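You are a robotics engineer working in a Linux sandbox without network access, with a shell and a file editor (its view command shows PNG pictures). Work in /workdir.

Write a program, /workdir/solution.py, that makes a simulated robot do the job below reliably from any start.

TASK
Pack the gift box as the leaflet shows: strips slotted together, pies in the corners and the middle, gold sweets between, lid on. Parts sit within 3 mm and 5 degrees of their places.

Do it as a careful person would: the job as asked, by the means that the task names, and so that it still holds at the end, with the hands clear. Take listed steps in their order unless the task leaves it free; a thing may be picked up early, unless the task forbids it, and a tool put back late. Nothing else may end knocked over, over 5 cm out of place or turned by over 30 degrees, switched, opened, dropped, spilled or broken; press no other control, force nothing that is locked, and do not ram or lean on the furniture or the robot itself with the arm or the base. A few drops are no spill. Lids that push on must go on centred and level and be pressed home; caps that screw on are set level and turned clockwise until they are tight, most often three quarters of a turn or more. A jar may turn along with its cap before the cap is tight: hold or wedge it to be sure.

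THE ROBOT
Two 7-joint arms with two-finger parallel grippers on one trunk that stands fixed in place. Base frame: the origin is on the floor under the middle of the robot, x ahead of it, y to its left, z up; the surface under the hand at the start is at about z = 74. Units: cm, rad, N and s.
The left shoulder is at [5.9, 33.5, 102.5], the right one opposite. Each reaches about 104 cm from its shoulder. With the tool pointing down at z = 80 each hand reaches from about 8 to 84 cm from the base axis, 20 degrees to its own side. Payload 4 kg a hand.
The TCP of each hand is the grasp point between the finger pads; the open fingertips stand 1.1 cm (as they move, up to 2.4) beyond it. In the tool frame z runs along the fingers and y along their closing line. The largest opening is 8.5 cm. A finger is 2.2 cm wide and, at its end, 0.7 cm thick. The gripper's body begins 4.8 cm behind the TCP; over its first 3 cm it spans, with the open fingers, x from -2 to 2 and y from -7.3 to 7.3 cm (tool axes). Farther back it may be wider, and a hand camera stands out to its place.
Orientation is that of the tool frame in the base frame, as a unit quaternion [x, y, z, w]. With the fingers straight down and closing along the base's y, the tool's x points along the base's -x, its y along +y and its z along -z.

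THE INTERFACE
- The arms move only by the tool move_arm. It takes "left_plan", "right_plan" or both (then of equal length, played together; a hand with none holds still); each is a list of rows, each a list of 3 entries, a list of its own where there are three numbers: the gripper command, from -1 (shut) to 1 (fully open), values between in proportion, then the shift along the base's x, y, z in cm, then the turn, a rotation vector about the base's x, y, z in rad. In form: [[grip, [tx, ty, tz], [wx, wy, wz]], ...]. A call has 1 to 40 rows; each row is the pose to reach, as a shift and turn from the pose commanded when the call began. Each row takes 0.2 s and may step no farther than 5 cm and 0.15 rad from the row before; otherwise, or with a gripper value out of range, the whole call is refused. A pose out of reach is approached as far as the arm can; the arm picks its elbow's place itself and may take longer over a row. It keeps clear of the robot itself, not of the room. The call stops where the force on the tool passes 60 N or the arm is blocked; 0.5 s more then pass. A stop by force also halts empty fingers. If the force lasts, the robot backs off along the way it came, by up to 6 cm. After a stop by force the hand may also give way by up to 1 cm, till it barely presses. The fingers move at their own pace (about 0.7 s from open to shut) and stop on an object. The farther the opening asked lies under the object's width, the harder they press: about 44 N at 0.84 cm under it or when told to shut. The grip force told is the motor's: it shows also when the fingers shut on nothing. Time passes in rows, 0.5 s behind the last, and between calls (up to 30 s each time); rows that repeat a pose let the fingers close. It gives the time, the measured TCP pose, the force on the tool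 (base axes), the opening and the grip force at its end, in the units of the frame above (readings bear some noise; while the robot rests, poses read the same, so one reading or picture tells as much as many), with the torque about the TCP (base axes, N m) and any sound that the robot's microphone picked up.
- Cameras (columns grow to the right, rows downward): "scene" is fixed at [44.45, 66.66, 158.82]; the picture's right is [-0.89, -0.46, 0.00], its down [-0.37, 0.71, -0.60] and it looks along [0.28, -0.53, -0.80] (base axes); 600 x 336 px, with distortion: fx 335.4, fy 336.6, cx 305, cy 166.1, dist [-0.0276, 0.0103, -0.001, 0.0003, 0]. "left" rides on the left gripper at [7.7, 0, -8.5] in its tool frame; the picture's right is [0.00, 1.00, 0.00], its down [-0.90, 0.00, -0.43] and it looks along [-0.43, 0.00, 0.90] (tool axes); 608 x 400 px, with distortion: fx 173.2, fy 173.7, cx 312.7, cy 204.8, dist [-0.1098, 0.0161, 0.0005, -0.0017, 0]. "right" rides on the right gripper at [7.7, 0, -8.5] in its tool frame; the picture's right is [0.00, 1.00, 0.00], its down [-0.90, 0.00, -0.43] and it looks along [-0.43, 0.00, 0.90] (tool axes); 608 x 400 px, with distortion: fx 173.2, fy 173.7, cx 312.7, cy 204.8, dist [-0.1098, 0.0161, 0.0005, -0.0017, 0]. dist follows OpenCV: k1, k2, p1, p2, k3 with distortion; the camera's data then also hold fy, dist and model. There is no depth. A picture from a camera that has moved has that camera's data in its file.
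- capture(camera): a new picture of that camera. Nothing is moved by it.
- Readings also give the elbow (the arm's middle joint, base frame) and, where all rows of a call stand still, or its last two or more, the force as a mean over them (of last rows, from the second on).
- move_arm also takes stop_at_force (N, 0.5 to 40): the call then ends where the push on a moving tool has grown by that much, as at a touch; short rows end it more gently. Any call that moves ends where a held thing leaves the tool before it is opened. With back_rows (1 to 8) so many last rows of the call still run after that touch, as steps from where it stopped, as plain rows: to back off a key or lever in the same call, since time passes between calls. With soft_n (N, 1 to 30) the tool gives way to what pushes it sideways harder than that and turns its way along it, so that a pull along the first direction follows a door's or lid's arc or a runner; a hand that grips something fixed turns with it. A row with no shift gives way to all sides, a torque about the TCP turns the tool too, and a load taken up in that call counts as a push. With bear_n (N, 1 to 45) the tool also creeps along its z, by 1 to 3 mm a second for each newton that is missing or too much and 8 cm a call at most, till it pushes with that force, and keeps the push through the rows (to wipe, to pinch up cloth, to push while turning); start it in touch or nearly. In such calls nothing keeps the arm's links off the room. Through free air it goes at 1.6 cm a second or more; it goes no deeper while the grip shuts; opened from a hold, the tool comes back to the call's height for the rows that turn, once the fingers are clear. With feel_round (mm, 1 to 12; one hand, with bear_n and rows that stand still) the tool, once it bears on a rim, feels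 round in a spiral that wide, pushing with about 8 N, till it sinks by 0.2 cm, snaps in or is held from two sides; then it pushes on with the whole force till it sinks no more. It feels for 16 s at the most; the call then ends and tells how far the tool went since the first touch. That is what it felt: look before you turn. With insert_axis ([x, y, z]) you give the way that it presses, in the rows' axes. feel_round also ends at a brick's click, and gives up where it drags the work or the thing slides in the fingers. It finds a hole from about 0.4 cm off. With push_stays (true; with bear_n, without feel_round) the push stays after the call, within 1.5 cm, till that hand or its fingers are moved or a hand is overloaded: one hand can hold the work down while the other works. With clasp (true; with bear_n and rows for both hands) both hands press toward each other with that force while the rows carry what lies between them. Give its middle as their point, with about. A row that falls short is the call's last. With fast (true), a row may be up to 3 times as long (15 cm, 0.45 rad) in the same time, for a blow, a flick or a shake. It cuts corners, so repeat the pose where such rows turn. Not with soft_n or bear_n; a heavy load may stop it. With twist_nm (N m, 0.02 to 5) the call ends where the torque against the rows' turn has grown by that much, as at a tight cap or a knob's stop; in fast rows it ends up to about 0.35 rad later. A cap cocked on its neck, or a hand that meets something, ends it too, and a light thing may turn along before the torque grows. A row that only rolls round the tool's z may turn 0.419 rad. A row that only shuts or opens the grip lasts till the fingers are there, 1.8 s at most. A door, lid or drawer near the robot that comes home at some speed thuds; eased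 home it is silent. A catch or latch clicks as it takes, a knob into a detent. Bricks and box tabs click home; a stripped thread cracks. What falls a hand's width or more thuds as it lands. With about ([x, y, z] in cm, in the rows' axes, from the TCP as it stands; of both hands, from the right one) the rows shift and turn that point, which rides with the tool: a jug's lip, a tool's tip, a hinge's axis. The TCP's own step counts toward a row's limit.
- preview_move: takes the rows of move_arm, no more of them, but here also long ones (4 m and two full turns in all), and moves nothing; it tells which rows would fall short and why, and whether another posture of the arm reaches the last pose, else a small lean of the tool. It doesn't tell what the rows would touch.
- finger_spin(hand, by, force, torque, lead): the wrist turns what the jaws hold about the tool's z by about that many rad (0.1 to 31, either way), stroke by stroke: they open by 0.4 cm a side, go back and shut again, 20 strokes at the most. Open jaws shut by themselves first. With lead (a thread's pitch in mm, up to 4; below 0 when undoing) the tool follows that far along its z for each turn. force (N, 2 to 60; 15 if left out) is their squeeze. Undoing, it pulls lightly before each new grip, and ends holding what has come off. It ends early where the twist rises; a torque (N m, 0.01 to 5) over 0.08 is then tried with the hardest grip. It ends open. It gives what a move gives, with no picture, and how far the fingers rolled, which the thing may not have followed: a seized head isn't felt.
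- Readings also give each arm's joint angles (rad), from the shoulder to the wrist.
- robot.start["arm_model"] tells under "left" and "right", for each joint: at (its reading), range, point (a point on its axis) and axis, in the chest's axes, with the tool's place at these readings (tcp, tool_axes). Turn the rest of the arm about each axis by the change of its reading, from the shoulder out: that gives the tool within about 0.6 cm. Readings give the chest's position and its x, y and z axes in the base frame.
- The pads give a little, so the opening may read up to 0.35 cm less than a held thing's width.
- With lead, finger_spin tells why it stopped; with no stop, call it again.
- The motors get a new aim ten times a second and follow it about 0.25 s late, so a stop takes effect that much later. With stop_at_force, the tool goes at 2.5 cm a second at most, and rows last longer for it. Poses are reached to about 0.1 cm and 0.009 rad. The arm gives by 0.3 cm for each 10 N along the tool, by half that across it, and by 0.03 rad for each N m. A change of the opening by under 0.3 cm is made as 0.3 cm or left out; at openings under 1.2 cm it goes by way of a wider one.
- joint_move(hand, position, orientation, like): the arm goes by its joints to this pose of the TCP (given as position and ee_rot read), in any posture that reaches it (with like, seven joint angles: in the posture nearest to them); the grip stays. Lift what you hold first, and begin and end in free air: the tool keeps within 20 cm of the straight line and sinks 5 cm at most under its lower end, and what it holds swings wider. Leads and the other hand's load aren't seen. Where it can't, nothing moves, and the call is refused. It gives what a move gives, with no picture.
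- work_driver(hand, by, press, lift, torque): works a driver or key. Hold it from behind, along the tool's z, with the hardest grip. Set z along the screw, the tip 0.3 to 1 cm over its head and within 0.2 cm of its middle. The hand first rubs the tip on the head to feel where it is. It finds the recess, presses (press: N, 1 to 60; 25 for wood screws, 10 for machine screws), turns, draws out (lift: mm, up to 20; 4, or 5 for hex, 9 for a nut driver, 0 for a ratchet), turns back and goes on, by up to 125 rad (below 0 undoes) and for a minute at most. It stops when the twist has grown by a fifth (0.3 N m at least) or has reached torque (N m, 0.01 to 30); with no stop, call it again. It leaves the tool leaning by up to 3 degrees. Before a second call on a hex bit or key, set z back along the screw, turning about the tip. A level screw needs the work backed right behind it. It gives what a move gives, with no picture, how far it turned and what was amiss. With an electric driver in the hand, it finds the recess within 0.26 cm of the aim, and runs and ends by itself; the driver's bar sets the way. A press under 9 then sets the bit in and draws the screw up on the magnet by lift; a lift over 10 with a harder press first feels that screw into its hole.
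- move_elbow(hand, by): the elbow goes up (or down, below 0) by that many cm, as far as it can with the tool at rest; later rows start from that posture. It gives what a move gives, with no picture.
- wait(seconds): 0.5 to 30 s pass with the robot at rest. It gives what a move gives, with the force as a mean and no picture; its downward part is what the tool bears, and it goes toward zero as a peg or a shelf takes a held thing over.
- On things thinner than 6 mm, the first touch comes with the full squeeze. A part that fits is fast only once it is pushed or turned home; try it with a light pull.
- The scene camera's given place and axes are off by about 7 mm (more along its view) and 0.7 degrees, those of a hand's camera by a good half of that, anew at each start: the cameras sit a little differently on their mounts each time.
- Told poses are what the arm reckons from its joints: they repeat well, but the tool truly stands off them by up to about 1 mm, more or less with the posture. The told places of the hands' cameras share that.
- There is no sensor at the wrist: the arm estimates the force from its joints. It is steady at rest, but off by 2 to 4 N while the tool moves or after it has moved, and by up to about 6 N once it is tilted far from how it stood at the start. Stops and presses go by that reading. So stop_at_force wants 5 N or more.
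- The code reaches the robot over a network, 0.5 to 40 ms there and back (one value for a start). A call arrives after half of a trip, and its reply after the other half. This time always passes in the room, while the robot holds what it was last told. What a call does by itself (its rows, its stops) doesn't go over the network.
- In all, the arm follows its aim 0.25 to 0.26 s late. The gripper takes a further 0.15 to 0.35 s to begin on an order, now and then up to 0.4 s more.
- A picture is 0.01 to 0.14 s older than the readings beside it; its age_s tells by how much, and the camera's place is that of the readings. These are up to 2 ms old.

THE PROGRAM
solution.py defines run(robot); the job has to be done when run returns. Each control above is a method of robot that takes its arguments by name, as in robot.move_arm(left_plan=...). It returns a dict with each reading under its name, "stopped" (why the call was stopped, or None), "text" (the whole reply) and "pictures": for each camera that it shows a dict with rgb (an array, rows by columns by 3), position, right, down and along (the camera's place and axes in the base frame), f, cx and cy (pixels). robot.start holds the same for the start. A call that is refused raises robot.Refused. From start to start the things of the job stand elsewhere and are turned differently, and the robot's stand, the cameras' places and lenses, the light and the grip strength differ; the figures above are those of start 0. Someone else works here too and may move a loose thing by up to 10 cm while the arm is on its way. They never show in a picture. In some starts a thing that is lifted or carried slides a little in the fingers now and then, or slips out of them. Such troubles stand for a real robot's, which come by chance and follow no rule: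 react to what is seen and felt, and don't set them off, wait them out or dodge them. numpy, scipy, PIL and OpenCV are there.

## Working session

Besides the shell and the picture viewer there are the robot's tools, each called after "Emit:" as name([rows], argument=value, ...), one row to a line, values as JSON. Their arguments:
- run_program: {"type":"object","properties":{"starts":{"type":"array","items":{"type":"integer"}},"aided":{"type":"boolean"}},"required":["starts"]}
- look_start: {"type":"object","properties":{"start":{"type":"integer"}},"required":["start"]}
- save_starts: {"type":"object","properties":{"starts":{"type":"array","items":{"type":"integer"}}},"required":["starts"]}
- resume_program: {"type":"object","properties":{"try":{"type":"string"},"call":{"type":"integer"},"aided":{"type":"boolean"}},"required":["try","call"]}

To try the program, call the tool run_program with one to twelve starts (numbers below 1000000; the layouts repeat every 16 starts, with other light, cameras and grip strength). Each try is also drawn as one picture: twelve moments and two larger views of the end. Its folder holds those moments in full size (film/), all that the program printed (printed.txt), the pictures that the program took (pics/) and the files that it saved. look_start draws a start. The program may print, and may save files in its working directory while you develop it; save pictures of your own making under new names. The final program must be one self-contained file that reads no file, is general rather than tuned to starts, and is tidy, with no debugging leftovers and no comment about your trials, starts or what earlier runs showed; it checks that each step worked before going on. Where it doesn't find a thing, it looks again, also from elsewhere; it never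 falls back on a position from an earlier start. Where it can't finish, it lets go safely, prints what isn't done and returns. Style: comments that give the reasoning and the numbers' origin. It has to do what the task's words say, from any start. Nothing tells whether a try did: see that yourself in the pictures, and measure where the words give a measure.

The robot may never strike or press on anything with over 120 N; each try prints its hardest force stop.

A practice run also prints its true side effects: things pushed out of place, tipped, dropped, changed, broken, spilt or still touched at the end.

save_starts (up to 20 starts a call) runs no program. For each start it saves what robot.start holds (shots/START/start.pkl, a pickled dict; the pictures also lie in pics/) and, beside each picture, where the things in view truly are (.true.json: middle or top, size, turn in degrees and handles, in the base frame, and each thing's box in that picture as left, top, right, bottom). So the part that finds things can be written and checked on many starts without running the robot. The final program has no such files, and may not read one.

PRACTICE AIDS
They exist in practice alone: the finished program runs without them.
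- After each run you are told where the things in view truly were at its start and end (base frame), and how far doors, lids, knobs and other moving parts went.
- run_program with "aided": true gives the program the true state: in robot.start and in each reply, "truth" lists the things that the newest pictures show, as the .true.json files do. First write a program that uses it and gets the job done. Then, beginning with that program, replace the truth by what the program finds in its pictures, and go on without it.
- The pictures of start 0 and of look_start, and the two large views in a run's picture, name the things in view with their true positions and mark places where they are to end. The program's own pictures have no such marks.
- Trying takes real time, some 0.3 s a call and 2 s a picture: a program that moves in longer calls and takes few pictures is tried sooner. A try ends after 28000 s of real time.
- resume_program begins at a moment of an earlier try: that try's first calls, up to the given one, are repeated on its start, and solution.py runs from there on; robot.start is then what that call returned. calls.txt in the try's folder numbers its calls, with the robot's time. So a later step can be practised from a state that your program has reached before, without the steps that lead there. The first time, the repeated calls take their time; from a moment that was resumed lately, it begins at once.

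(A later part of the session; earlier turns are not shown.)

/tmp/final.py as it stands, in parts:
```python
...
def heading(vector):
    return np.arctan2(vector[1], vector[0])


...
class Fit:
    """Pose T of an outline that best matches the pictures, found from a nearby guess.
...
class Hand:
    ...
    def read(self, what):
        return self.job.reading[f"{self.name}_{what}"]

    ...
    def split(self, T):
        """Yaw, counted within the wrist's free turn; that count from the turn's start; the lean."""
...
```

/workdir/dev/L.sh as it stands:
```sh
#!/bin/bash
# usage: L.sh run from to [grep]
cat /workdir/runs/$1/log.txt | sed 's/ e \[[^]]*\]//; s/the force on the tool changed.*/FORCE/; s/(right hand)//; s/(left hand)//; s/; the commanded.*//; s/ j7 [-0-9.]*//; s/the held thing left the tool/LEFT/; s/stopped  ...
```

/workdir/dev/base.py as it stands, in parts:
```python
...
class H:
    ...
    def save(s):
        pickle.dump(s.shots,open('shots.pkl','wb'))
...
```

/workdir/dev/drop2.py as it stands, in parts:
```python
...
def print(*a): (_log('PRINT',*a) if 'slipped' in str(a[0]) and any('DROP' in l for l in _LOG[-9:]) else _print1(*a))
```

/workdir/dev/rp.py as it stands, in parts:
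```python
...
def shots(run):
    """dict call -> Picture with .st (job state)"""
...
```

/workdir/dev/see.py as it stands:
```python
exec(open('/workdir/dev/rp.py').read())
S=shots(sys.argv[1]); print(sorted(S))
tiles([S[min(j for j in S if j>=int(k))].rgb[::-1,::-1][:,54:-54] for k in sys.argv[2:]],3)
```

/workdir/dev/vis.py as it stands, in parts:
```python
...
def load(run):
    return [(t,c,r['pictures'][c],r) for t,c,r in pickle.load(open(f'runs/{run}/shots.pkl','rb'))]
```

Emit:
run_program(starts=[81,82,83,84,85,86,87,88,89,90,91,92], aided=true)

```text
start 81: the program ran to its end; ended at 480 s after 344 calls; force stops 0; side effects: none; picture: runs/039_start81/film.png
truly, at the start (base frame, cm): wooden gift box middle [59.3, -2.4, 76.1], turned -93.0 degrees; slotted card strip middle [50.3, 20.2, 75.7], turned -99.0 degrees; slotted card strip middle [53.8, 19.6, 75.7], turned -99.0 degrees; slotted card strip middle [57.4, 19.1, 75.7], turned -99.0 degrees; slotted card strip middle [61.0, 18.5, 75.7], turned -99.0 degrees; little pie middle [53.3, -24.4, 76.2], turned -84.0 degrees; foil wrapped sweet middle [61.9, -38.0, 76.1], turned -47.0 degrees; little pie middle [54.0, -31.6, 76.2], turned -10.0 degrees; foil wrapped sweet middle [67.6, -23.0, 76.1], turned 27.0 degrees; little pie middle [54.7, -38.7, 76.2], turned 64.0 degrees; foil wrapped sweet middle [68.3, -30.1, 76.1], turned 101.0 degrees; little pie middle [60.5, -23.7, 76.2], turned 138.0 degrees; foil wrapped sweet middle [69.1, -37.3, 76.1], turned 175.0 degrees; little pie middle [61.2, -30.9, 76.2], turned -148.0 degrees; gift box lid middle [78.0, 23.9, 75.5], turned -120.0 degrees; strip rest middle [55.6, 19.3, 74.7], turned -99.0 degrees
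truly, at the end (base frame, cm): wooden gift box middle [59.4, -2.4, 76.1], turned -93.0 degrees; gift box lid middle [59.4, -2.4, 79.1], turned 87.0 degrees; strip rest middle [55.6, 19.3, 74.7], turned -99.0 degrees; slate board middle [61.2, -30.9, 74.4], turned -84.0 degrees
#344 The box is packed and closed.
calls 344 real 996

start 82: the program ran to its end; ended at 578 s after 399 calls; force stops 0; side effects: none; picture: runs/039_start82/film.png
truly, at the start (base frame, cm): wooden gift box middle [58.6, 1.3, 76.1], turned -113.0 degrees; slotted card strip middle [49.3, 31.5, 75.7], turned -119.0 degrees; slotted card strip middle [52.4, 29.8, 75.7], turned -119.0 degrees; slotted card strip middle [55.6, 28.0, 75.7], turned -119.0 degrees; slotted card strip middle [58.7, 26.3, 75.7], turned -119.0 degrees; little pie middle [56.1, -18.3, 76.2], turned -86.0 degrees; foil wrapped sweet middle [64.3, -32.2, 76.1], turned -49.0 degrees; little pie middle [56.6, -25.5, 76.2], turned -12.0 degrees; foil wrapped sweet middle [70.4, -17.3, 76.1], turned 25.0 degrees; little pie middle [57.1, -32.7, 76.2], turned 62.0 degrees; foil wrapped sweet middle [70.9, -24.5, 76.1], turned 99.0 degrees; little pie middle [63.3, -17.8, 76.2], turned 136.0 degrees; foil wrapped sweet middle [71.5, -31.7, 76.1], turned 173.0 degrees; little pie middle [63.8, -25.0, 76.2], turned -150.0 degrees; gift box lid middle [80.0, 30.0, 75.5], turned 72.0 degrees; slate board middle [63.8, -25.0, 74.4], turned -86.0 degrees
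truly, at the end (base frame, cm): wooden gift box middle [55.4, 3.0, 76.1], turned -113.0 degrees; gift box lid middle [55.4, 3.0, 79.1], turned -23.0 degrees; strip rest middle [54.1, 28.9, 74.7], turned -119.0 degrees; slate board middle [63.8, -25.0, 74.4], turned -86.0 degrees
#79 a strip: it has slipped out of the fingers
#399 The box is packed and closed.
calls 399 real 1201

start 83: the program ran to its end; ended at 518 s after 367 calls; force stops 0; side effects: none; picture: runs/039_start83/film.png
truly, at the start (base frame, cm): wooden gift box middle [66.5, 8.3, 76.1], turned -89.0 degrees; slotted card strip middle [53.0, 31.6, 75.7], turned -86.0 degrees; slotted card strip middle [56.6, 31.8, 75.7], turned -86.0 degrees; slotted card strip middle [60.2, 32.1, 75.7], turned -86.0 degrees; slotted card strip middle [63.8, 32.3, 75.7], turned -86.0 degrees; little pie middle [59.9, -14.4, 76.2], turned -96.0 degrees; foil wrapped sweet middle [65.6, -29.4, 76.1], turned -59.0 degrees; little pie middle [59.2, -21.5, 76.2], turned -22.0 degrees; foil wrapped sweet middle [74.2, -15.8, 76.1], turned 15.0 degrees; little pie middle [58.4, -28.7, 76.2], turned 52.0 degrees; foil wrapped sweet middle [73.5, -23.0, 76.1], turned 89.0 degrees; little pie middle [67.1, -15.1, 76.2], turned 126.0 degrees; foil wrapped sweet middle [72.8, -30.2, 76.1], turned 163.0 degrees; little pie middle [66.3, -22.3, 76.2], turned -160.0 degrees; gift box lid middle [87.8, 26.4, 75.5], turned -99.0 degrees; slate board middle [66.3, -22.3, 74.4], turned -96.0 degrees
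truly, at the end (base frame, cm): wooden gift box middle [56.3, 2.4, 76.1], turned -89.0 degrees; gift box lid middle [56.3, 2.3, 79.1], turned 91.0 degrees; strip rest middle [58.3, 31.9, 74.7], turned -87.0 degrees; slate board middle [66.3, -22.3, 74.4], turned -96.0 degrees
#279 a sweet: the sweet is no longer where it was
#367 The box is packed and closed.
calls 367 real 1073

start 84: the program ran to its end; ended at 541 s after 375 calls; force stops 0; side effects: none; picture: runs/039_start84/film.png
truly, at the start (base frame, cm): wooden gift box middle [69.4, 7.6, 76.1], turned -108.0 degrees; slotted card strip middle [59.4, 30.2, 75.7], turned -75.0 degrees; slotted card strip middle [62.8, 31.1, 75.7], turned -75.0 degrees; slotted card strip middle [66.3, 32.1, 75.7], turned -75.0 degrees; slotted card strip middle [69.8, 33.0, 75.7], turned -75.0 degrees; little pie middle [55.2, -16.5, 76.2], turned -77.0 degrees; foil wrapped sweet middle [65.6, -28.8, 76.1], turned -40.0 degrees; little pie middle [56.9, -23.5, 76.2], turned -3.0 degrees; foil wrapped sweet middle [69.2, -13.2, 76.1], turned 34.0 degrees; little pie middle [58.6, -30.5, 76.2], turned 71.0 degrees; foil wrapped sweet middle [70.9, -20.2, 76.1], turned 108.0 degrees; little pie middle [62.2, -14.8, 76.2], turned 145.0 degrees; foil wrapped sweet middle [72.6, -27.2, 76.1], turned -178.0 degrees; little pie middle [63.9, -21.8, 76.2], turned -141.0 degrees; gift box lid middle [93.7, 33.5, 75.5], turned 165.0 degrees; slate board middle [63.9, -21.8, 74.4], turned -77.0 degrees
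truly, at the end (base frame, cm): wooden gift box middle [55.3, 3.3, 76.1], turned -109.0 degrees; gift box lid middle [55.3, 3.3, 79.1], turned 71.0 degrees; strip rest middle [64.5, 31.6, 74.7], turned -75.0 degrees; slate board middle [63.9, -21.8, 74.4], turned -77.0 degrees
#341 the lid: the lid is no longer where it was
#375 The box is packed and closed.
calls 375 real 1116

start 85: the program ran to its end; ended at 506 s after 355 calls; force stops 0; side effects: none; picture: runs/039_start85/film.png
truly, at the start (base frame, cm): wooden gift box middle [64.7, 6.3, 76.1], turned -102.0 degrees; slotted card strip middle [55.3, 28.6, 75.7], turned -96.0 degrees; slotted card strip middle [58.9, 28.2, 75.7], turned -96.0 degrees; slotted card strip middle [62.4, 27.8, 75.7], turned -96.0 degrees; slotted card strip middle [66.0, 27.4, 75.7], turned -96.0 degrees; little pie middle [55.7, -16.1, 76.2], turned -82.0 degrees; foil wrapped sweet middle [64.8, -29.4, 76.1], turned -45.0 degrees; little pie middle [56.7, -23.3, 76.2], turned -8.0 degrees; foil wrapped sweet middle [69.9, -14.1, 76.1], turned 29.0 degrees; little pie middle [57.7, -30.4, 76.2], turned 66.0 degrees; foil wrapped sweet middle [70.9, -21.3, 76.1], turned 103.0 degrees; little pie middle [62.8, -15.1, 76.2], turned 140.0 degrees; foil wrapped sweet middle [71.9, -28.4, 76.1], turned 177.0 degrees; little pie middle [63.8, -22.3, 76.2], turned -146.0 degrees; gift box lid middle [84.2, 32.1, 75.5], turned -86.0 degrees; strip rest middle [60.6, 28.0, 74.7], turned -96.0 degrees
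truly, at the end (base frame, cm): wooden gift box middle [54.8, 3.1, 76.1], turned -101.0 degrees; gift box lid middle [54.9, 3.1, 79.1], turned 169.0 degrees; strip rest middle [60.6, 28.0, 74.7], turned -96.0 degrees; slate board middle [63.8, -22.3, 74.4], turned -82.0 degrees
#355 The box is packed and closed.
calls 355 real 1019

start 86: the program ran to its end; ended at 514 s after 355 calls; force stops 0; side effects: none; picture: runs/039_start86/film.png
truly, at the start (base frame, cm): wooden gift box middle [66.0, 16.2, 76.1], turned -91.0 degrees; slotted card strip middle [50.2, 33.9, 75.7], turned -71.0 degrees; slotted card strip middle [53.7, 35.1, 75.7], turned -71.0 degrees; slotted card strip middle [57.1, 36.2, 75.7], turned -71.0 degrees; slotted card strip middle [60.5, 37.4, 75.7], turned -71.0 degrees; little pie middle [60.6, -3.8, 76.2], turned -90.0 degrees; foil wrapped sweet middle [67.7, -18.2, 76.1], turned -53.0 degrees; little pie middle [60.5, -11.0, 76.2], turned -16.0 degrees; foil wrapped sweet middle [75.0, -3.9, 76.1], turned 21.0 degrees; little pie middle [60.5, -18.2, 76.2], turned 58.0 degrees; foil wrapped sweet middle [74.9, -11.1, 76.1], turned 95.0 degrees; little pie middle [67.8, -3.8, 76.2], turned 132.0 degrees; foil wrapped sweet middle [74.9, -18.3, 76.1], turned 169.0 degrees; little pie middle [67.7, -11.0, 76.2], turned -154.0 degrees; gift box lid middle [77.4, 43.4, 75.5], turned -116.0 degrees; slate board middle [67.7, -11.0, 74.4], turned -90.0 degrees
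truly, at the end (base frame, cm): wooden gift box middle [48.6, 11.6, 76.1], turned -90.0 degrees; gift box lid middle [48.6, 11.6, 79.1], turned 90.0 degrees; strip rest middle [55.3, 35.6, 74.7], turned -71.0 degrees; slate board middle [67.7, -11.0, 74.4], turned -90.0 degrees
#355 The box is packed and closed.
calls 355 real 1050

start 87: the program ran to its end; ended at 88 s after 42 calls; force stops 0; side effects: none; picture: runs/039_start87/film.png
truly, at the start (base frame, cm): wooden gift box middle [75.3, 5.2, 76.1], turned -98.0 degrees; slotted card strip middle [67.7, 32.0, 75.7], turned -90.0 degrees; slotted card strip middle [71.3, 32.0, 75.7], turned -90.0 degrees; slotted card strip middle [74.9, 32.0, 75.7], turned -90.0 degrees; slotted card strip middle [78.5, 32.0, 75.7], turned -90.0 degrees; little pie middle [62.3, -16.0, 76.2], turned -96.0 degrees; foil wrapped sweet middle [67.9, -31.0, 76.1], turned -59.0 degrees; little pie middle [61.5, -23.1, 76.2], turned -22.0 degrees; foil wrapped sweet middle [76.6, -17.5, 76.1], turned 15.0 degrees; little pie middle [60.8, -30.3, 76.2], turned 52.0 degrees; foil wrapped sweet middle [75.9, -24.7, 76.1], turned 89.0 degrees; little pie middle [69.5, -16.7, 76.2], turned 126.0 degrees; foil wrapped sweet middle [75.1, -31.8, 76.1], turned 163.0 degrees; little pie middle [68.7, -23.9, 76.2], turned -160.0 degrees; gift box lid middle [102.7, 24.4, 75.5], turned -128.0 degrees; slate board middle [68.7, -23.9, 74.4], turned -96.0 degrees
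truly, at the end (base frame, cm): wooden gift box middle [75.3, 5.2, 76.1], turned -98.0 degrees; slotted card strip middle [67.7, 32.0, 75.7], turned -90.0 degrees; slotted card strip middle [71.3, 32.0, 75.7], turned -90.0 degrees; slotted card strip middle [74.9, 32.0, 75.7], turned -90.0 degrees; slotted card strip middle [78.5, 32.0, 75.7], turned -90.0 degrees; little pie middle [62.3, -16.0, 76.2], turned -96.0 degrees; foil wrapped sweet middle [67.9, -31.0, 76.1], turned -59.0 degrees; little pie middle [61.5, -23.1, 76.2], turned -22.0 degrees; foil wrapped sweet middle [76.6, -17.5, 76.1], turned 15.0 degrees; little pie middle [60.8, -30.3, 76.2], turned 52.0 degrees; foil wrapped sweet middle [75.9, -24.7, 76.1], turned 89.0 degrees; little pie middle [69.5, -16.7, 76.2], turned 126.0 degrees; foil wrapped sweet middle [75.1, -31.8, 76.1], turned 163.0 degrees; little pie middle [68.7, -23.9, 76.2], turned -160.0 degrees; gift box lid middle [102.7, 24.4, 75.5], turned -128.0 degrees; slate board middle [68.7, -23.9, 74.4], turned -96.0 degrees
#34 the table's height: the right arm was stopped: it fell short
#38 the table's height: the right arm was stopped: it fell short
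#42 the table's height: the right arm was stopped: it fell short
#42 gave up on the table's height
#42 Not in place: strips (4), lid (1), pies (5), sweets (4)
calls 42 real 165

start 88: the program ran to its end; ended at 725 s after 512 calls; force stops 0; side effects: none; picture: runs/039_start88/film.png
truly, at the start (base frame, cm): wooden gift box middle [57.3, 5.0, 76.1], turned -97.0 degrees; slotted card strip middle [46.8, 29.4, 75.7], turned -80.0 degrees; slotted card strip middle [50.4, 30.0, 75.7], turned -80.0 degrees; slotted card strip middle [53.9, 30.7, 75.7], turned -80.0 degrees; slotted card strip middle [57.4, 31.3, 75.7], turned -80.0 degrees; little pie middle [50.0, -21.8, 76.2], turned -62.0 degrees; foil wrapped sweet middle [63.2, -31.0, 76.1], turned -25.0 degrees; little pie middle [53.4, -28.1, 76.2], turned 12.0 degrees; foil wrapped sweet middle [62.7, -14.9, 76.1], turned 49.0 degrees; little pie middle [56.9, -34.5, 76.2], turned 86.0 degrees; foil wrapped sweet middle [66.1, -21.3, 76.1], turned 123.0 degrees; little pie middle [56.3, -18.4, 76.2], turned 160.0 degrees; foil wrapped sweet middle [69.5, -27.6, 76.1], turned -163.0 degrees; little pie middle [59.8, -24.7, 76.2], turned -126.0 degrees; gift box lid middle [80.1, 29.9, 75.5], turned -90.0 degrees; strip rest middle [52.1, 30.4, 74.7], turned -80.0 degrees
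truly, at the end (base frame, cm): wooden gift box middle [54.3, 5.1, 76.1], turned -97.0 degrees; gift box lid middle [54.3, 5.1, 79.1], turned 173.0 degrees; strip rest middle [52.2, 30.4, 74.7], turned -79.0 degrees; slate board middle [59.8, -24.7, 74.4], turned -62.0 degrees
#282 a sweet: it has slipped out of the fingers
#401 a sweet: it has slipped out of the fingers
#512 The box is packed and closed.
calls 512 real 1426

start 89: the program ran to its end; ended at 545 s after 371 calls; force stops 0; side effects: none; picture: runs/039_start89/film.png
truly, at the start (base frame, cm): wooden gift box middle [59.1, 19.6, 76.1], turned -96.0 degrees; slotted card strip middle [45.5, 41.1, 75.7], turned -67.0 degrees; slotted card strip middle [48.8, 42.5, 75.7], turned -67.0 degrees; slotted card strip middle [52.1, 43.9, 75.7], turned -67.0 degrees; slotted card strip middle [55.4, 45.4, 75.7], turned -67.0 degrees; little pie middle [41.6, -10.9, 76.2], turned -48.0 degrees; foil wrapped sweet middle [56.6, -16.9, 76.1], turned -11.0 degrees; little pie middle [46.4, -16.3, 76.2], turned 26.0 degrees; foil wrapped sweet middle [52.4, -1.3, 76.1], turned 63.0 degrees; little pie middle [51.2, -21.7, 76.2], turned 100.0 degrees; foil wrapped sweet middle [57.2, -6.7, 76.1], turned 137.0 degrees; little pie middle [47.0, -6.1, 76.2], turned 174.0 degrees; foil wrapped sweet middle [61.9, -12.1, 76.1], turned -149.0 degrees; little pie middle [51.8, -11.5, 76.2], turned -112.0 degrees; gift box lid middle [71.5, 45.0, 75.5], turned -96.0 degrees; slate board middle [51.8, -11.5, 74.4], turned -48.0 degrees
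truly, at the end (base frame, cm): wooden gift box middle [42.9, 15.3, 76.1], turned -97.0 degrees; gift box lid middle [42.9, 15.3, 79.1], turned -7.0 degrees; strip rest middle [50.4, 43.2, 74.7], turned -67.0 degrees; slate board middle [51.8, -11.5, 74.4], turned -48.0 degrees
#371 The box is packed and closed.
calls 371 real 1123

start 90: the program ran to its end; ended at 587 s after 406 calls; force stops 0; side effects: none; picture: runs/039_start90/film.png
truly, at the start (base frame, cm): wooden gift box middle [69.6, 2.3, 76.1], turned -106.0 degrees; slotted card strip middle [56.5, 24.3, 75.7], turned -85.0 degrees; slotted card strip middle [60.1, 24.6, 75.7], turned -85.0 degrees; slotted card strip middle [63.7, 24.9, 75.7], turned -85.0 degrees; slotted card strip middle [67.2, 25.2, 75.7], turned -85.0 degrees; little pie middle [51.3, -20.2, 76.2], turned -69.0 degrees; foil wrapped sweet middle [63.2, -31.1, 76.1], turned -32.0 degrees; little pie middle [53.9, -26.9, 76.2], turned 5.0 degrees; foil wrapped sweet middle [64.8, -15.1, 76.1], turned 42.0 degrees; little pie middle [56.4, -33.7, 76.2], turned 79.0 degrees; foil wrapped sweet middle [67.3, -21.8, 76.1], turned 116.0 degrees; little pie middle [58.1, -17.7, 76.2], turned 153.0 degrees; foil wrapped sweet middle [69.9, -28.6, 76.1], turned -170.0 degrees; little pie middle [60.6, -24.4, 76.2], turned -133.0 degrees; gift box lid middle [87.8, 39.5, 75.5], turned 101.0 degrees; slate board middle [60.6, -24.4, 74.4], turned -69.0 degrees
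truly, at the end (base frame, cm): wooden gift box middle [55.6, 2.1, 76.1], turned -106.0 degrees; gift box lid middle [55.7, 2.0, 79.1], turned -16.0 degrees; slate board middle [60.6, -24.4, 74.4], turned -69.0 degrees; strip rest middle [61.8, 24.8, 74.7], turned -84.0 degrees
#59 a strip: it has slipped out of the fingers
#178 a pie: the pie is no longer where it was
#406 The box is packed and closed.
calls 406 real 1211

start 91: the program ran to its end; ended at 554 s after 406 calls; force stops 0; side effects: none; picture: runs/039_start91/film.png
truly, at the start (base frame, cm): wooden gift box middle [64.8, -3.2, 76.1], turned -71.0 degrees; slotted card strip middle [57.3, 22.2, 75.7], turned -89.0 degrees; slotted card strip middle [60.9, 22.2, 75.7], turned -89.0 degrees; slotted card strip middle [64.5, 22.3, 75.7], turned -89.0 degrees; slotted card strip middle [68.1, 22.4, 75.7], turned -89.0 degrees; little pie middle [63.8, -26.9, 76.2], turned -99.0 degrees; foil wrapped sweet middle [68.6, -42.2, 76.1], turned -62.0 degrees; little pie middle [62.6, -34.0, 76.2], turned -25.0 degrees; foil wrapped sweet middle [78.0, -29.2, 76.1], turned 12.0 degrees; little pie middle [61.5, -41.1, 76.2], turned 49.0 degrees; foil wrapped sweet middle [76.8, -36.3, 76.1], turned 86.0 degrees; little pie middle [70.9, -28.0, 76.2], turned 123.0 degrees; foil wrapped sweet middle [75.7, -43.4, 76.1], turned 160.0 degrees; little pie middle [69.7, -35.1, 76.2], turned -163.0 degrees; gift box lid middle [82.5, 26.1, 75.5], turned -83.0 degrees; slate board middle [69.7, -35.1, 74.4], turned -99.0 degrees
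truly, at the end (base frame, cm): wooden gift box middle [60.0, -3.3, 76.1], turned -71.0 degrees; gift box lid middle [60.1, -3.3, 79.1], turned -161.0 degrees; strip rest middle [62.8, 22.3, 74.7], turned -88.0 degrees; slate board middle [69.7, -35.1, 74.4], turned -99.0 degrees
#53 a strip: it has slipped out of the fingers
#373 the box: the box is not to be seen
#406 The box is packed and closed.
calls 406 real 1150

start 92: the program ran to its end; ended at 537 s after 372 calls; force stops 0; side effects: none; picture: runs/039_start92/film.png
truly, at the start (base frame, cm): wooden gift box middle [76.6, 13.0, 76.1], turned -87.0 degrees; slotted card strip middle [52.7, 34.2, 75.7], turned -78.0 degrees; slotted card strip middle [56.2, 35.0, 75.7], turned -78.0 degrees; slotted card strip middle [59.7, 35.7, 75.7], turned -78.0 degrees; slotted card strip middle [63.2, 36.5, 75.7], turned -78.0 degrees; little pie middle [56.0, -6.1, 76.2], turned -98.0 degrees; foil wrapped sweet middle [61.1, -21.3, 76.1], turned -61.0 degrees; little pie middle [55.0, -13.2, 76.2], turned -24.0 degrees; foil wrapped sweet middle [70.2, -8.1, 76.1], turned 13.0 degrees; little pie middle [54.0, -20.3, 76.2], turned 50.0 degrees; foil wrapped sweet middle [69.2, -15.2, 76.1], turned 87.0 degrees; little pie middle [63.1, -7.1, 76.2], turned 124.0 degrees; foil wrapped sweet middle [68.2, -22.4, 76.1], turned 161.0 degrees; little pie middle [62.1, -14.2, 76.2], turned -162.0 degrees; gift box lid middle [82.7, 42.3, 75.5], turned -119.0 degrees; slate board middle [62.1, -14.2, 74.4], turned -98.0 degrees
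truly, at the end (base frame, cm): wooden gift box middle [50.1, 10.7, 76.1], turned -87.0 degrees; gift box lid middle [50.2, 10.7, 79.1], turned 93.0 degrees; strip rest middle [58.0, 35.4, 74.7], turned -78.0 degrees; slate board middle [62.1, -14.2, 74.4], turned -98.0 degrees
#192 a pie: the pie is no longer where it was
#372 The box is packed and closed.
calls 372 real 1109
```

```bash
cd /workdir && W=170 dev/L.sh 039_start87 0 45 2>&1 | head -70; cat dev/gr.py dev/job.py
```

```text
   #1 t2 l 6 [2.88,11.26,-1.8] -> [48.02,20.05,103.05] w8.50/8.52 g0.0 F [-0.1,0.,0.5] 
   #3 joint_move
>> survey #3
   #4 t18 l 2 [-0.01,1.99,-0.01] -> [47.97,21.99,103.] w8.50/8.52 g0.1 F [0.5,1.2,1.7] 
   #6 t20 r 7 [0.03,-1.99,-0.02] -> [48.01,-21.94,102.95] w8.50/8.52 g0.0 F [-0.8,0.2,0.4] 
   #8 capture scene
>> fetch_box #8
   #9 t29 r 7 [-8.,-3.94,-4.99] -> [40.06,-25.93,98.03] w8.50/8.52 g0.0 F [0.5,-0.7,0.5] 
   #10 t33 l 16 [19.31,-14.79,-18.5] -> [67.29,7.21,84.5] w3.40/3.40 g0.2 F [-1.1,0.4,0.4] 
   #12 t35 l 2 [0.,0.,1.] -> [67.35,7.18,85.49] w8.50/8.48 g0.1 F [-0.1,1.,0.3] 
   #13 t38 l 13 [9.53,0.65,2.5] -> [76.9,7.82,87.91] w8.50/8.48 g0.1 F [-0.6,1.,0.] 
   #15 t44 l 13 [-9.94,-0.88,-3.48] -> [66.9,6.93,84.5] w3.40/3.36 g0.1 F [-0.1,1.9,1.1] 
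   #17 t45 l 2 [0.,0.,1.] -> [66.88,6.94,85.49] w8.50/8.52 g0.0 F [-0.1,1.2,1.4] 
   #18 t48 l 13 [9.56,0.68,2.5] -> [76.43,7.68,87.97] w8.50/8.52 g0.1 F [0.4,0.,0.1] 
   #20 t53 l 13 [-9.55,-0.69,-3.49] -> [66.85,6.91,84.43] w3.40/3.44 g0.1 F [1.,0.7,0.7] 
   #22 t55 l 2 [0.,0.,1.02] -> [66.88,6.96,85.56] w8.50/8.48 g0.0 F [0.8,1.5,0.1] 
   #23 t58 l 13 [9.56,0.67,2.48] -> [76.49,7.59,88.01] w8.50/8.48 g0.2 F [-0.2,2.2,0.3] 
   #25 t64 l 13 [-9.54,-0.66,-3.5] -> [66.86,7.,84.44] w3.40/3.40 g0.1 F [1.2,1.8,0.] 
   #27 t66 l 2 [0.,0.,1.02] -> [66.92,6.94,85.53] w8.50/8.52 g0.0 F [0.4,2.3,-0.8] 
   #28 t69 l 13 [9.56,0.66,2.49] -> [76.47,7.63,88.] w8.50/8.52 g0.0 F [1.,1.2,-0.5] 
>> touch_floor #29
   #30 t72 l 14 [-36.47,30.22,10.] -> [39.96,37.83,98.05] w8.50/8.52 g0.0 F [-0.6,0.4,1.] 
   #31 t77 r 14 [35.47,31.76,-12.81] -> [69.63,0.61,87.3] w0.00/0.00 g16.1 F [-0.6,-0.6,0.7] 
   #32 t78 r 4 [5.85,5.23,-2.1] -> [69.7,0.68,87.17] w0.00/0.00 g16.4 F [0.2,-0.2,1.] 
   #33 t79 r 3 [5.78,5.16,-1.97] -> [69.79,0.86,87.03] w0.00/0.00 g16.1 F [0.,-0.6,1.7] 
   #34 t80 r 3 [5.69,4.98,-1.83] -> [69.99,0.95,86.9] w0.00/0.00 g15.9 F [-0.6,-0.1,0.6] 
PRINT the table's height: the right arm was stopped: it fell short
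>> touch_floor #34
   #35 t81 r 3 [5.49,4.89,-1.7] -> [70.02,1.15,86.82] w0.00/0.00 g16.3 F [-0.8,-1.8,0.9] 
   #36 t82 r 3 [5.46,4.69,-1.62] -> [70.1,1.17,86.73] w0.00/0.00 g16.5 F [-0.7,-1.7,0.2] 
   #37 t83 r 3 [5.38,4.67,-1.53] -> [70.16,1.36,86.68] w0.00/0.00 g16.2 F [-1.3,-0.2,0.] 
   #38 t84 r 3 [5.32,4.48,-1.48] -> [70.28,1.43,86.55] w0.00/0.00 g15.9 F [-1.5,-0.1,0.] 
PRINT the table's height: the right arm was stopped: it fell short
>> touch_floor #38
   #39 t85 r 3 [5.2,4.41,-1.35] -> [70.4,1.52,86.5] w0.00/0.00 g16.2 F [-1.1,-0.3,1.5] 
   #40 t86 r 3 [5.08,4.32,-1.3] -> [70.43,1.7,86.51] w0.00/0.00 g16.6 F [-0.8,-1.8,1.4] 
   #41 t87 r 3 [5.05,4.14,-1.31] -> [70.54,1.76,86.36] w0.00/0.00 g16.4 F [-0.1,0.5,2.2] 
   #42 t88 r 3 [4.94,4.08,-1.16] -> [70.59,1.79,86.34] w0.00/0.00 g16.1 F [-0.2,-0.1,1.6] 
PRINT the table's height: the right arm was stopped: it fell short
PRINT gave up on the table's height
>> let_go #42
PRINT Not in place: strips (4), lid (1), pies (5), sweets (4)
exec(open('/workdir/dev/job.py').read())
ims=[]
for run in sys.argv[1:]:
    run=run.split('/')[-1]; S=shots(run); ks=sorted(S); k=[k for k in ks if S[k].camera=='scene'][0]; i=ks.index(k); ps=[S[q] for q in ks[i-2:i+1]]; st=S[ks[i+1]].st
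    slate=trusted(sorted((f for p in ps[:2] for f in find_slate(p,[68,5],50,74.8)),key=lambda f:-f.count)+find_slate(ps[2],[68,5],50,74.8)).T
    g=Ground(ps,74.,*([[st['box'],st['lid']]] if Ground.__init__.__code__.co_argcount==4 else [st['box'],st['lid'],slate]))
    im=Map(ps[1],(65,0),65,74,.5).rgb.copy(); im[g.tall]=im[g.tall]*.5+[120,0,0]; im[g.top]=im[g.top]*.7+[0,60,0]; im=np.ascontiguousarray(im[45:245][::-1,::-1].clip(0,255).astype(np.uint8))
    cv2.putText(im,run.split('start')[1]+' %.0f'%g.right_edge,(3,15),0,.5,(255,255,0)); ims.append(im)
tiles(ims,10,scale=.6)
# J(run,call) -> Job restored with the present source, no robot
exec(open('/workdir/dev/rp.py').read()); exec(build(['p4','p5','p6','p7','p8','p9']))
import subprocess,types; _pk=pickle
def J(run,call):
    subprocess.run(['python3','/workdir/dev/state.py',run,str(call)]); exec(open('/tmp/state.py').read(),globals())
    rec=pickle.load(open(f'/workdir/runs/{run}/rec.pkl','rb'))
    j=_restore(types.SimpleNamespace(start=rec[call][2])); j.rec=rec; return j
np.set_printoptions(precision=2,suppress=True,linewidth=200)
```

```bash
cd /workdir && python3 dev/gr.py runs/039_start87 runs/039_start84 runs/039_start91 2>&1 | tail; ls /tmp/*.png -lt | head -3
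```

```text
-rw-r--r-- 1 agent agent   92668 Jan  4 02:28 /tmp/m.png
-rw-r--r-- 1 agent agent 3303090 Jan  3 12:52 /tmp/m2.png
-rw-r--r-- 1 agent agent 2988349 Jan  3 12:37 /tmp/a.png
```

```bash
cd /workdir && sed -n 8,60p runs/039_start87/log.txt | grep -v '^   #.* t[0-9]' | cut -c1-200; python3 dev/see.py 039_start87 11 14 16; cat dev/rp.py
```

```text
   #7 capture right
   #8 capture scene
>> seek #8
>> fetch_box #8
   #11 capture left
>> seek #11
   #14 capture left
   #16 capture left
>> seek #16
   #19 capture left
   #21 capture left
>> seek #21
   #24 capture left
   #26 capture left
>> seek #26
   #29 capture left
>> touch_floor #29
PRINT the table's height: the right arm was stopped: it fell short
>> touch_floor #34
PRINT the table's height: the right arm was stopped: it fell short
>> touch_floor #38
PRINT the table's height: the right arm was stopped: it fell short
PRINT gave up on the table's height
>> let_go #42
PRINT Not in place: strips (4), lid (1), pies (5), sweets (4)
[2, 5, 7, 8, 11, 14, 16, 19, 21, 24, 26, 29]
# offline: replay a run with its own solution.py, collect pictures with the job's state
import sys,pickle,os,copy
exec(open('/workdir/dev/lib.py').read())
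class Replay:
    class Refused(Exception): pass
    def __init__(s,run):
        s.rec=pickle.load(open(f'/workdir/runs/{run}/rec.pkl','rb')); s.i=0; s.start=s.dec(s.rec[0][2])
    def dec(s,o):
        o=dict(o); o['pictures']={c:dict(p,rgb=cv2.imdecode(p['rgb'],1)) for c,p in o['pictures'].items()}; return o
    def __getattr__(s,name):
        def call(**kw):
            s.i+=1
            if s.i>=len(s.rec): raise SystemExit
            n,k,o=s.rec[s.i]; assert n==name,(s.i,n,name); return s.dec(o)
        return call
def shots(run):
    """dict call -> Picture with .st (job state)"""
    f=f'/workdir/runs/{run}/looks.pkl'
    rec=pickle.load(open(f'/workdir/runs/{run}/rec.pkl','rb'))
    if not os.path.exists(f):
        ns={'__name__':'x'}; exec(open(f'/workdir/runs/{run}/solution.py').read(),ns); L={}; R=Replay(run); l0=ns['Job'].look
        def look(self,hand=None):
            p=l0(self,hand)
            L[R.i]=copy.deepcopy(dict(cam=p.camera,mount=p.mount,blocks=p.blocks,box=self.box,lid=self.lid,seated=self.seated,table=self.table,tool=hand and hand.tool,opening=hand and hand.opening,yellow=getattr(self,'yellow',None)))
            return p
        ns['Job'].look=look; ns['_print']=lambda *a:None
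        try: ns['run'](R)
        except SystemExit: pass
        pickle.dump(L,open(f,'wb'))
    L=pickle.load(open(f,'rb')); out={}
    for i,st in L.items():
        d=rec[i][2]['pictures'][st['cam']]; p=Picture(dict(d,rgb=cv2.imdecode(d['rgb'],1)),st['mount'],st['blocks']); p.st=st; p.camera=st['cam']; p.truth=rec[i][2].get('truth') or []; p.i=i; out[i]=p
    return out
```

View /tmp/m.png

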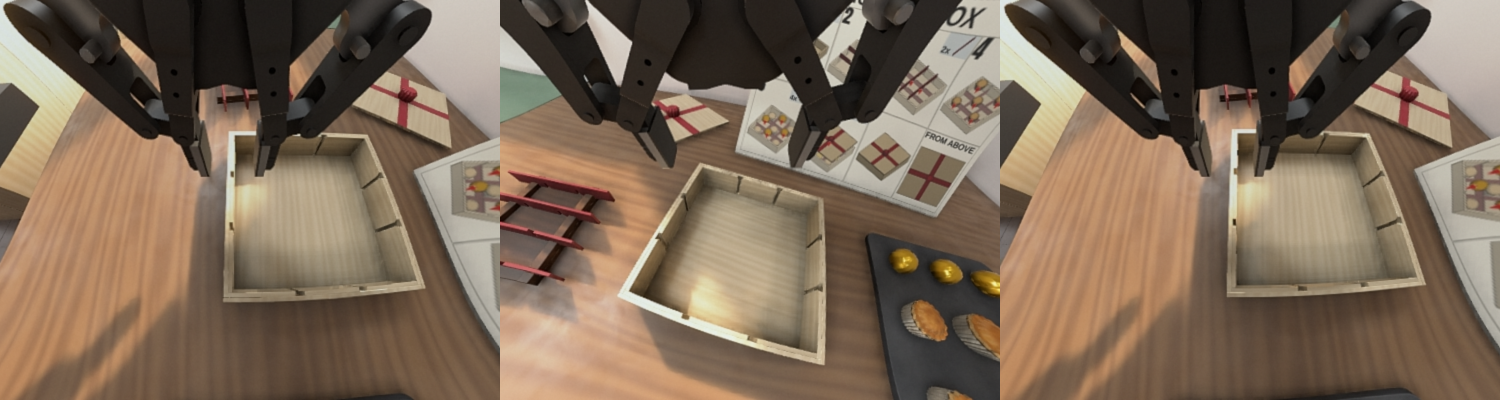

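```bash
cd /workdir && cat dev/lib.py | head -40; cat > /tmp/a.py <<'EOF'
exec(open('/workdir/dev/job.py').read())
S=shots('039_start87'); ims=[]
for k in (11,14,16,21):
    p=S[k]
    for reach in (1.3,0.6):
        f=Fit(box_outline,p.st['box'],[p],(1,1,1,.2,.2,1),reach)
        print(k,reach,f.count,'%.2f'%f.share,f.shares,f.T[:3,3],np.degrees(heading(f.T[:3,0])),p.st['box'][:3,3])
    f=Fit(box_outline,p.st['box'],[p],(1,1,1,.2,.2,1),1.3)
    im=cv2.resize(p.rgb.astype(np.uint8),None,fx=2,fy=2,interpolation=cv2.INTER_CUBIC)
    for uv,g,r in zip(f.seen[0][2],f.good,f.seen[0][4]): cv2.circle(im,tuple((uv*2+.5).astype(int).tolist()),2,(0,255,0) if g else (255,0,0) if r else (0,0,255),-1)
    ims.append(im[200:760,380:940])
from PIL import Image
Image.fromarray(np.hstack(ims[::2])).save('/tmp/m.png')
EOF
python3 /tmp/a.py
```

```text
import sys,pickle,glob,json,time
sys.path.insert(0,'/workdir/dev')
def build(parts):
    return ''.join(open(f).read() for p in parts for f in sorted(glob.glob(f'/workdir/src/{p}*.py')))
exec(compile(build(['p0','p1','p2','p3']),'/tmp/_lib.py','exec')); open('/tmp/_lib.py','w').write(build(['p0','p1','p2','p3']))
RUNS={i:'011_start%d'%i for i in (1,2,3,4,5,6,8,9,10,11,12,13)}; RUNS[7]='010_start7'
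def camT(n,c):
    _s=pickle.load(open(f'/workdir/shots/{n}/start.pkl','rb'))
    return inverse(pose(_s[c+'_position'],Rotation.from_quat(_s[c+'_ee_rot']).as_matrix()))@Picture(_s['pictures'][c],np.zeros(6),[]).told
def start_truth(i):
    T={}
    for f in glob.glob(f'/workdir/shots/{i}/**/*.true.json',recursive=True):
        J=json.load(open(f)); J=J.get('things',J) if isinstance(J,dict) else J
        for t in J: T[(t['name'],tuple(np.round(t['centre'][:2],0)))]=t
    return list(T.values())
def old(run,widths={},mounts=None):
    mounts=mounts or {c:np.zeros(6) for c in('left','right','scene')}; out=[]
    for k,(t,c,r) in enumerate(pickle.load(open(f'/workdir/runs/{run}/shots.pkl','rb'))):
        p=Picture(r['pictures'][c],mounts[c],[]); p.tag=t; p.cam=c; p.truth=r.get('truth',[])
        if c!='scene':
            p.tool=p.told@inverse(camT(int(run.split('start')[1]),c)); p.w=widths.get(k,5.0 if (run[:3] in('010','011') and k in(13,14,15)) else 8.5); p.blocks=hand_blocks(p.tool,p.w,True)
        out.append(p)
    return out
def tiles(ims,cols,out='/tmp/m.png',scale=1):
    h=max(i.shape[0] for i in ims); w=max(i.shape[1] for i in ims)
    M=np.zeros(((len(ims)+cols-1)//cols*h,cols*w,3),np.uint8)
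    for k,im in enumerate(ims):
        im=np.clip(im,0,255).astype(np.uint8)
        if im.ndim==2: im=np.dstack([im]*3)
        M[k//cols*h:k//cols*h+im.shape[0],k%cols*w:k%cols*w+im.shape[1]]=im
    if scale!=1: M=cv2.resize(M,None,fx=scale,fy=scale,interpolation=cv2.INTER_AREA if scale<1 else cv2.INTER_CUBIC)
    cv2.imwrite(out,M[...,::-1])
def calib(S,cam,ks):
    P=[S[k] for k in ks]; f=find_box(P[-1],[66,8],25,74)[0]
    P=[p for p in P if Fit(box_outline,f.T,[p],[1,1,1,0,0,1],1.2).share>.75]
    T=f.T.copy(); T[2,3]=78.2
    for r in (1.2,.5): f=Fit(box_outline,T,P,[1,1,0,0,0,1],r,mount=P[0].mount); T=f.T
    return f,len(P)
def draw(p,f,scale=3,pad=12):
    for (q,local,uv,n,real,ids) in f.seen:
11 1.3 158 0.62 [0.69 0.41 0.28 0.   0.88 0.81 0.88 0.34] [74.84  5.69 79.43] -7.364630579330182 [75.88  6.08 78.2 ]
11 0.6 84 0.33 [0.76 0.5  0.06 0.07 0.52 0.   0.26 0.03] [75.78  5.83 78.59] -7.393013580669543 [75.88  6.08 78.2 ]
14 1.3 296 1.00 [1. 1. 1. 1. 1. 1. 1. 1.] [75.49  5.86 77.28] -7.307842714469037 [75.88  6.08 78.2 ]
14 0.6 199 0.67 [0.98 0.66 0.   0.   0.95 0.91 0.95 0.88] [75.62  6.61 78.6 ] -7.216982038205542 [75.88  6.08 78.2 ]
16 1.3 160 0.63 [0.74 0.41 0.24 0.   0.9  0.84 0.9  0.28] [74.75  5.63 79.26] -7.380981745692817 [75.49  5.87 78.2 ]
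16 0.6 107 0.42 [0.81 0.44 0.06 0.   0.29 0.   0.88 0.28] [75.77  5.41 78.44] -7.221207538268885 [75.49  5.87 78.2 ]
21 1.3 169 0.67 [0.74 0.47 0.24 0.   0.9  0.81 0.9  0.53] [74.73  5.65 79.27] -7.356872451289635 [75.48  5.86 78.2 ]
21 0.6 121 0.48 [0.83 0.44 0.06 0.07 0.33 0.   0.9  0.56] [75.6   5.47 78.6 ] -7.316192814395247 [75.48  5.86 78.2 ]
```

View /tmp/m.png

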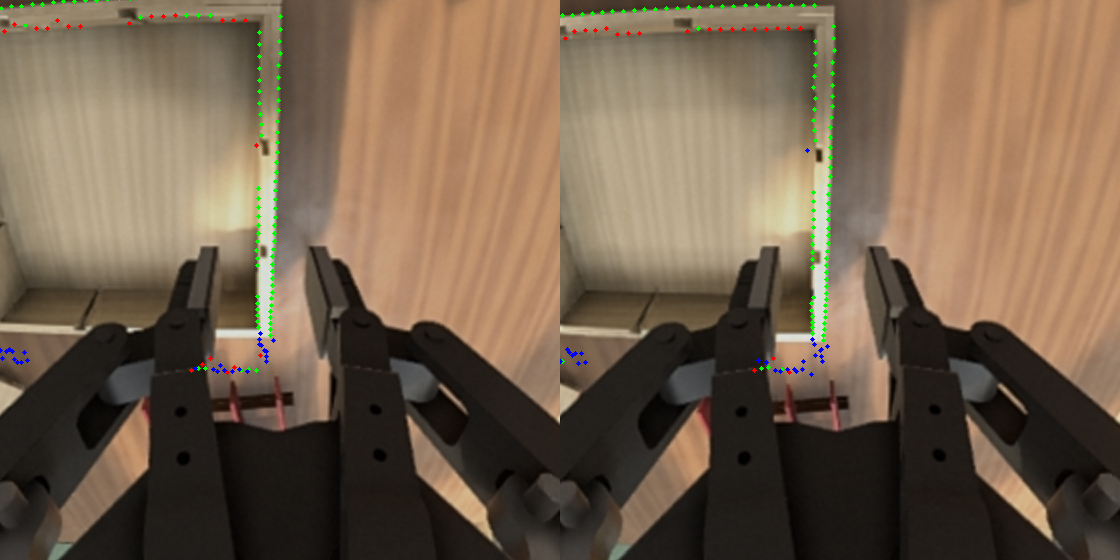

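```bash
cd /workdir && nproc && cat > /tmp/a.py <<'EOF'
import pickle,glob,numpy as np
np.set_printoptions(precision=2,suppress=True,linewidth=200)
M={}
for f in sorted(glob.glob('runs/*/looks.pkl')):
    L=pickle.load(open(f,'rb'))
    for c in('left','right'):
        ks=[k for k in L if L[k]['cam']==c]
        if ks and L[ks[-1]]['mount'].any() and 'start' in f: M[f.split('start')[1].split('/')[0].split('_')[0],c]=L[ks[-1]]['mount']*[1,1,1,57.3,57.3,57.3]
A=np.array(list(M.values())); print(len(A),A.mean(0),A.std(0),np.abs(A).max(0))
print(np.sort(np.linalg.norm(A[:,:3],axis=1))[-10:])
EOF
python3 /tmp/a.py; ls runs | wc -l; grep -n "watch\|PRINT" runs/039_start91/log.txt | cut -c1-200 | tail -12
```

```text
2
126 [-0.    0.07 -0.06 -0.11  0.18 -0.08] [0.26 0.25 0.44 0.24 0.27 0.28] [0.71 0.77 1.03 0.79 1.01 0.97]
[0.89 0.92 0.92 0.94 0.98 1.   1.04 1.05 1.08 1.09]
108
508:  FIT watch_box wooden n137 s0.46 [56.22,-4.51,78.1] step [-0.03,-0.21,0.,0.,0.,0.15,-0.07] TRUE-est [3.78,1.21,0.1] tilt 0 
509:  FIT watch_box wooden n122 s0.54 [62.36,-2.33,78.1] step [-0.05,-0.22,0.,0.,0.,0.11,-0.16] TRUE-est [-2.36,-0.97,0.1] tilt 0 
510:PRINT the box: the box is not to be seen
511:>> post_watch #373
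518:  FIT watch_box wooden n136 s0.47 [59.83,-3.23,78.1] step [-0.23,0.17,0.,0.,0.,0.78,-0.06] TRUE-est [0.17,-0.07,0.1] tilt 0 
519:  FIT watch_box wooden n217 s0.73 [59.27,-3.44,78.1] step [-0.16,-0.22,0.,0.,0.,0.08,-0.13] TRUE-est [0.73,0.14,0.1] tilt 0 
520:  FIT watch_box wooden n131 s0.48 [57.72,0.85,78.1] step [-0.17,-0.29,0.,0.,0.,0.05,-0.3] TRUE-est [2.28,-4.15,0.1] tilt 0 
521:  FIT watch_box wooden n150 s0.51 [56.11,-4.55,78.1] step [-0.11,-0.2,0.,0.,0.,-0.1,-0.04] TRUE-est [3.89,1.25,0.1] tilt 0 
522:  FIT watch_box wooden n128 s0.43 [60.6,-7.07,78.1] step [-0.14,-0.01,0.,0.,0.,0.11,-0.28] TRUE-est [-0.6,3.77,0.1] tilt 0 
523:  FIT watch_box wooden n124 s0.53 [62.48,-2.3,78.1] step [-0.09,-0.21,0.,0.,0.,0.1,-0.15] TRUE-est [-2.48,-1.,0.1] tilt 0 
539:  FIT watch_box wooden n119 s0.89 [59.34,-3.39,78.1] step [0.08,0.03,0.,0.,0.,-0.29,0.04] TRUE-est [0.66,0.09,0.1] tilt 0 
563:PRINT The box is packed and closed.
```

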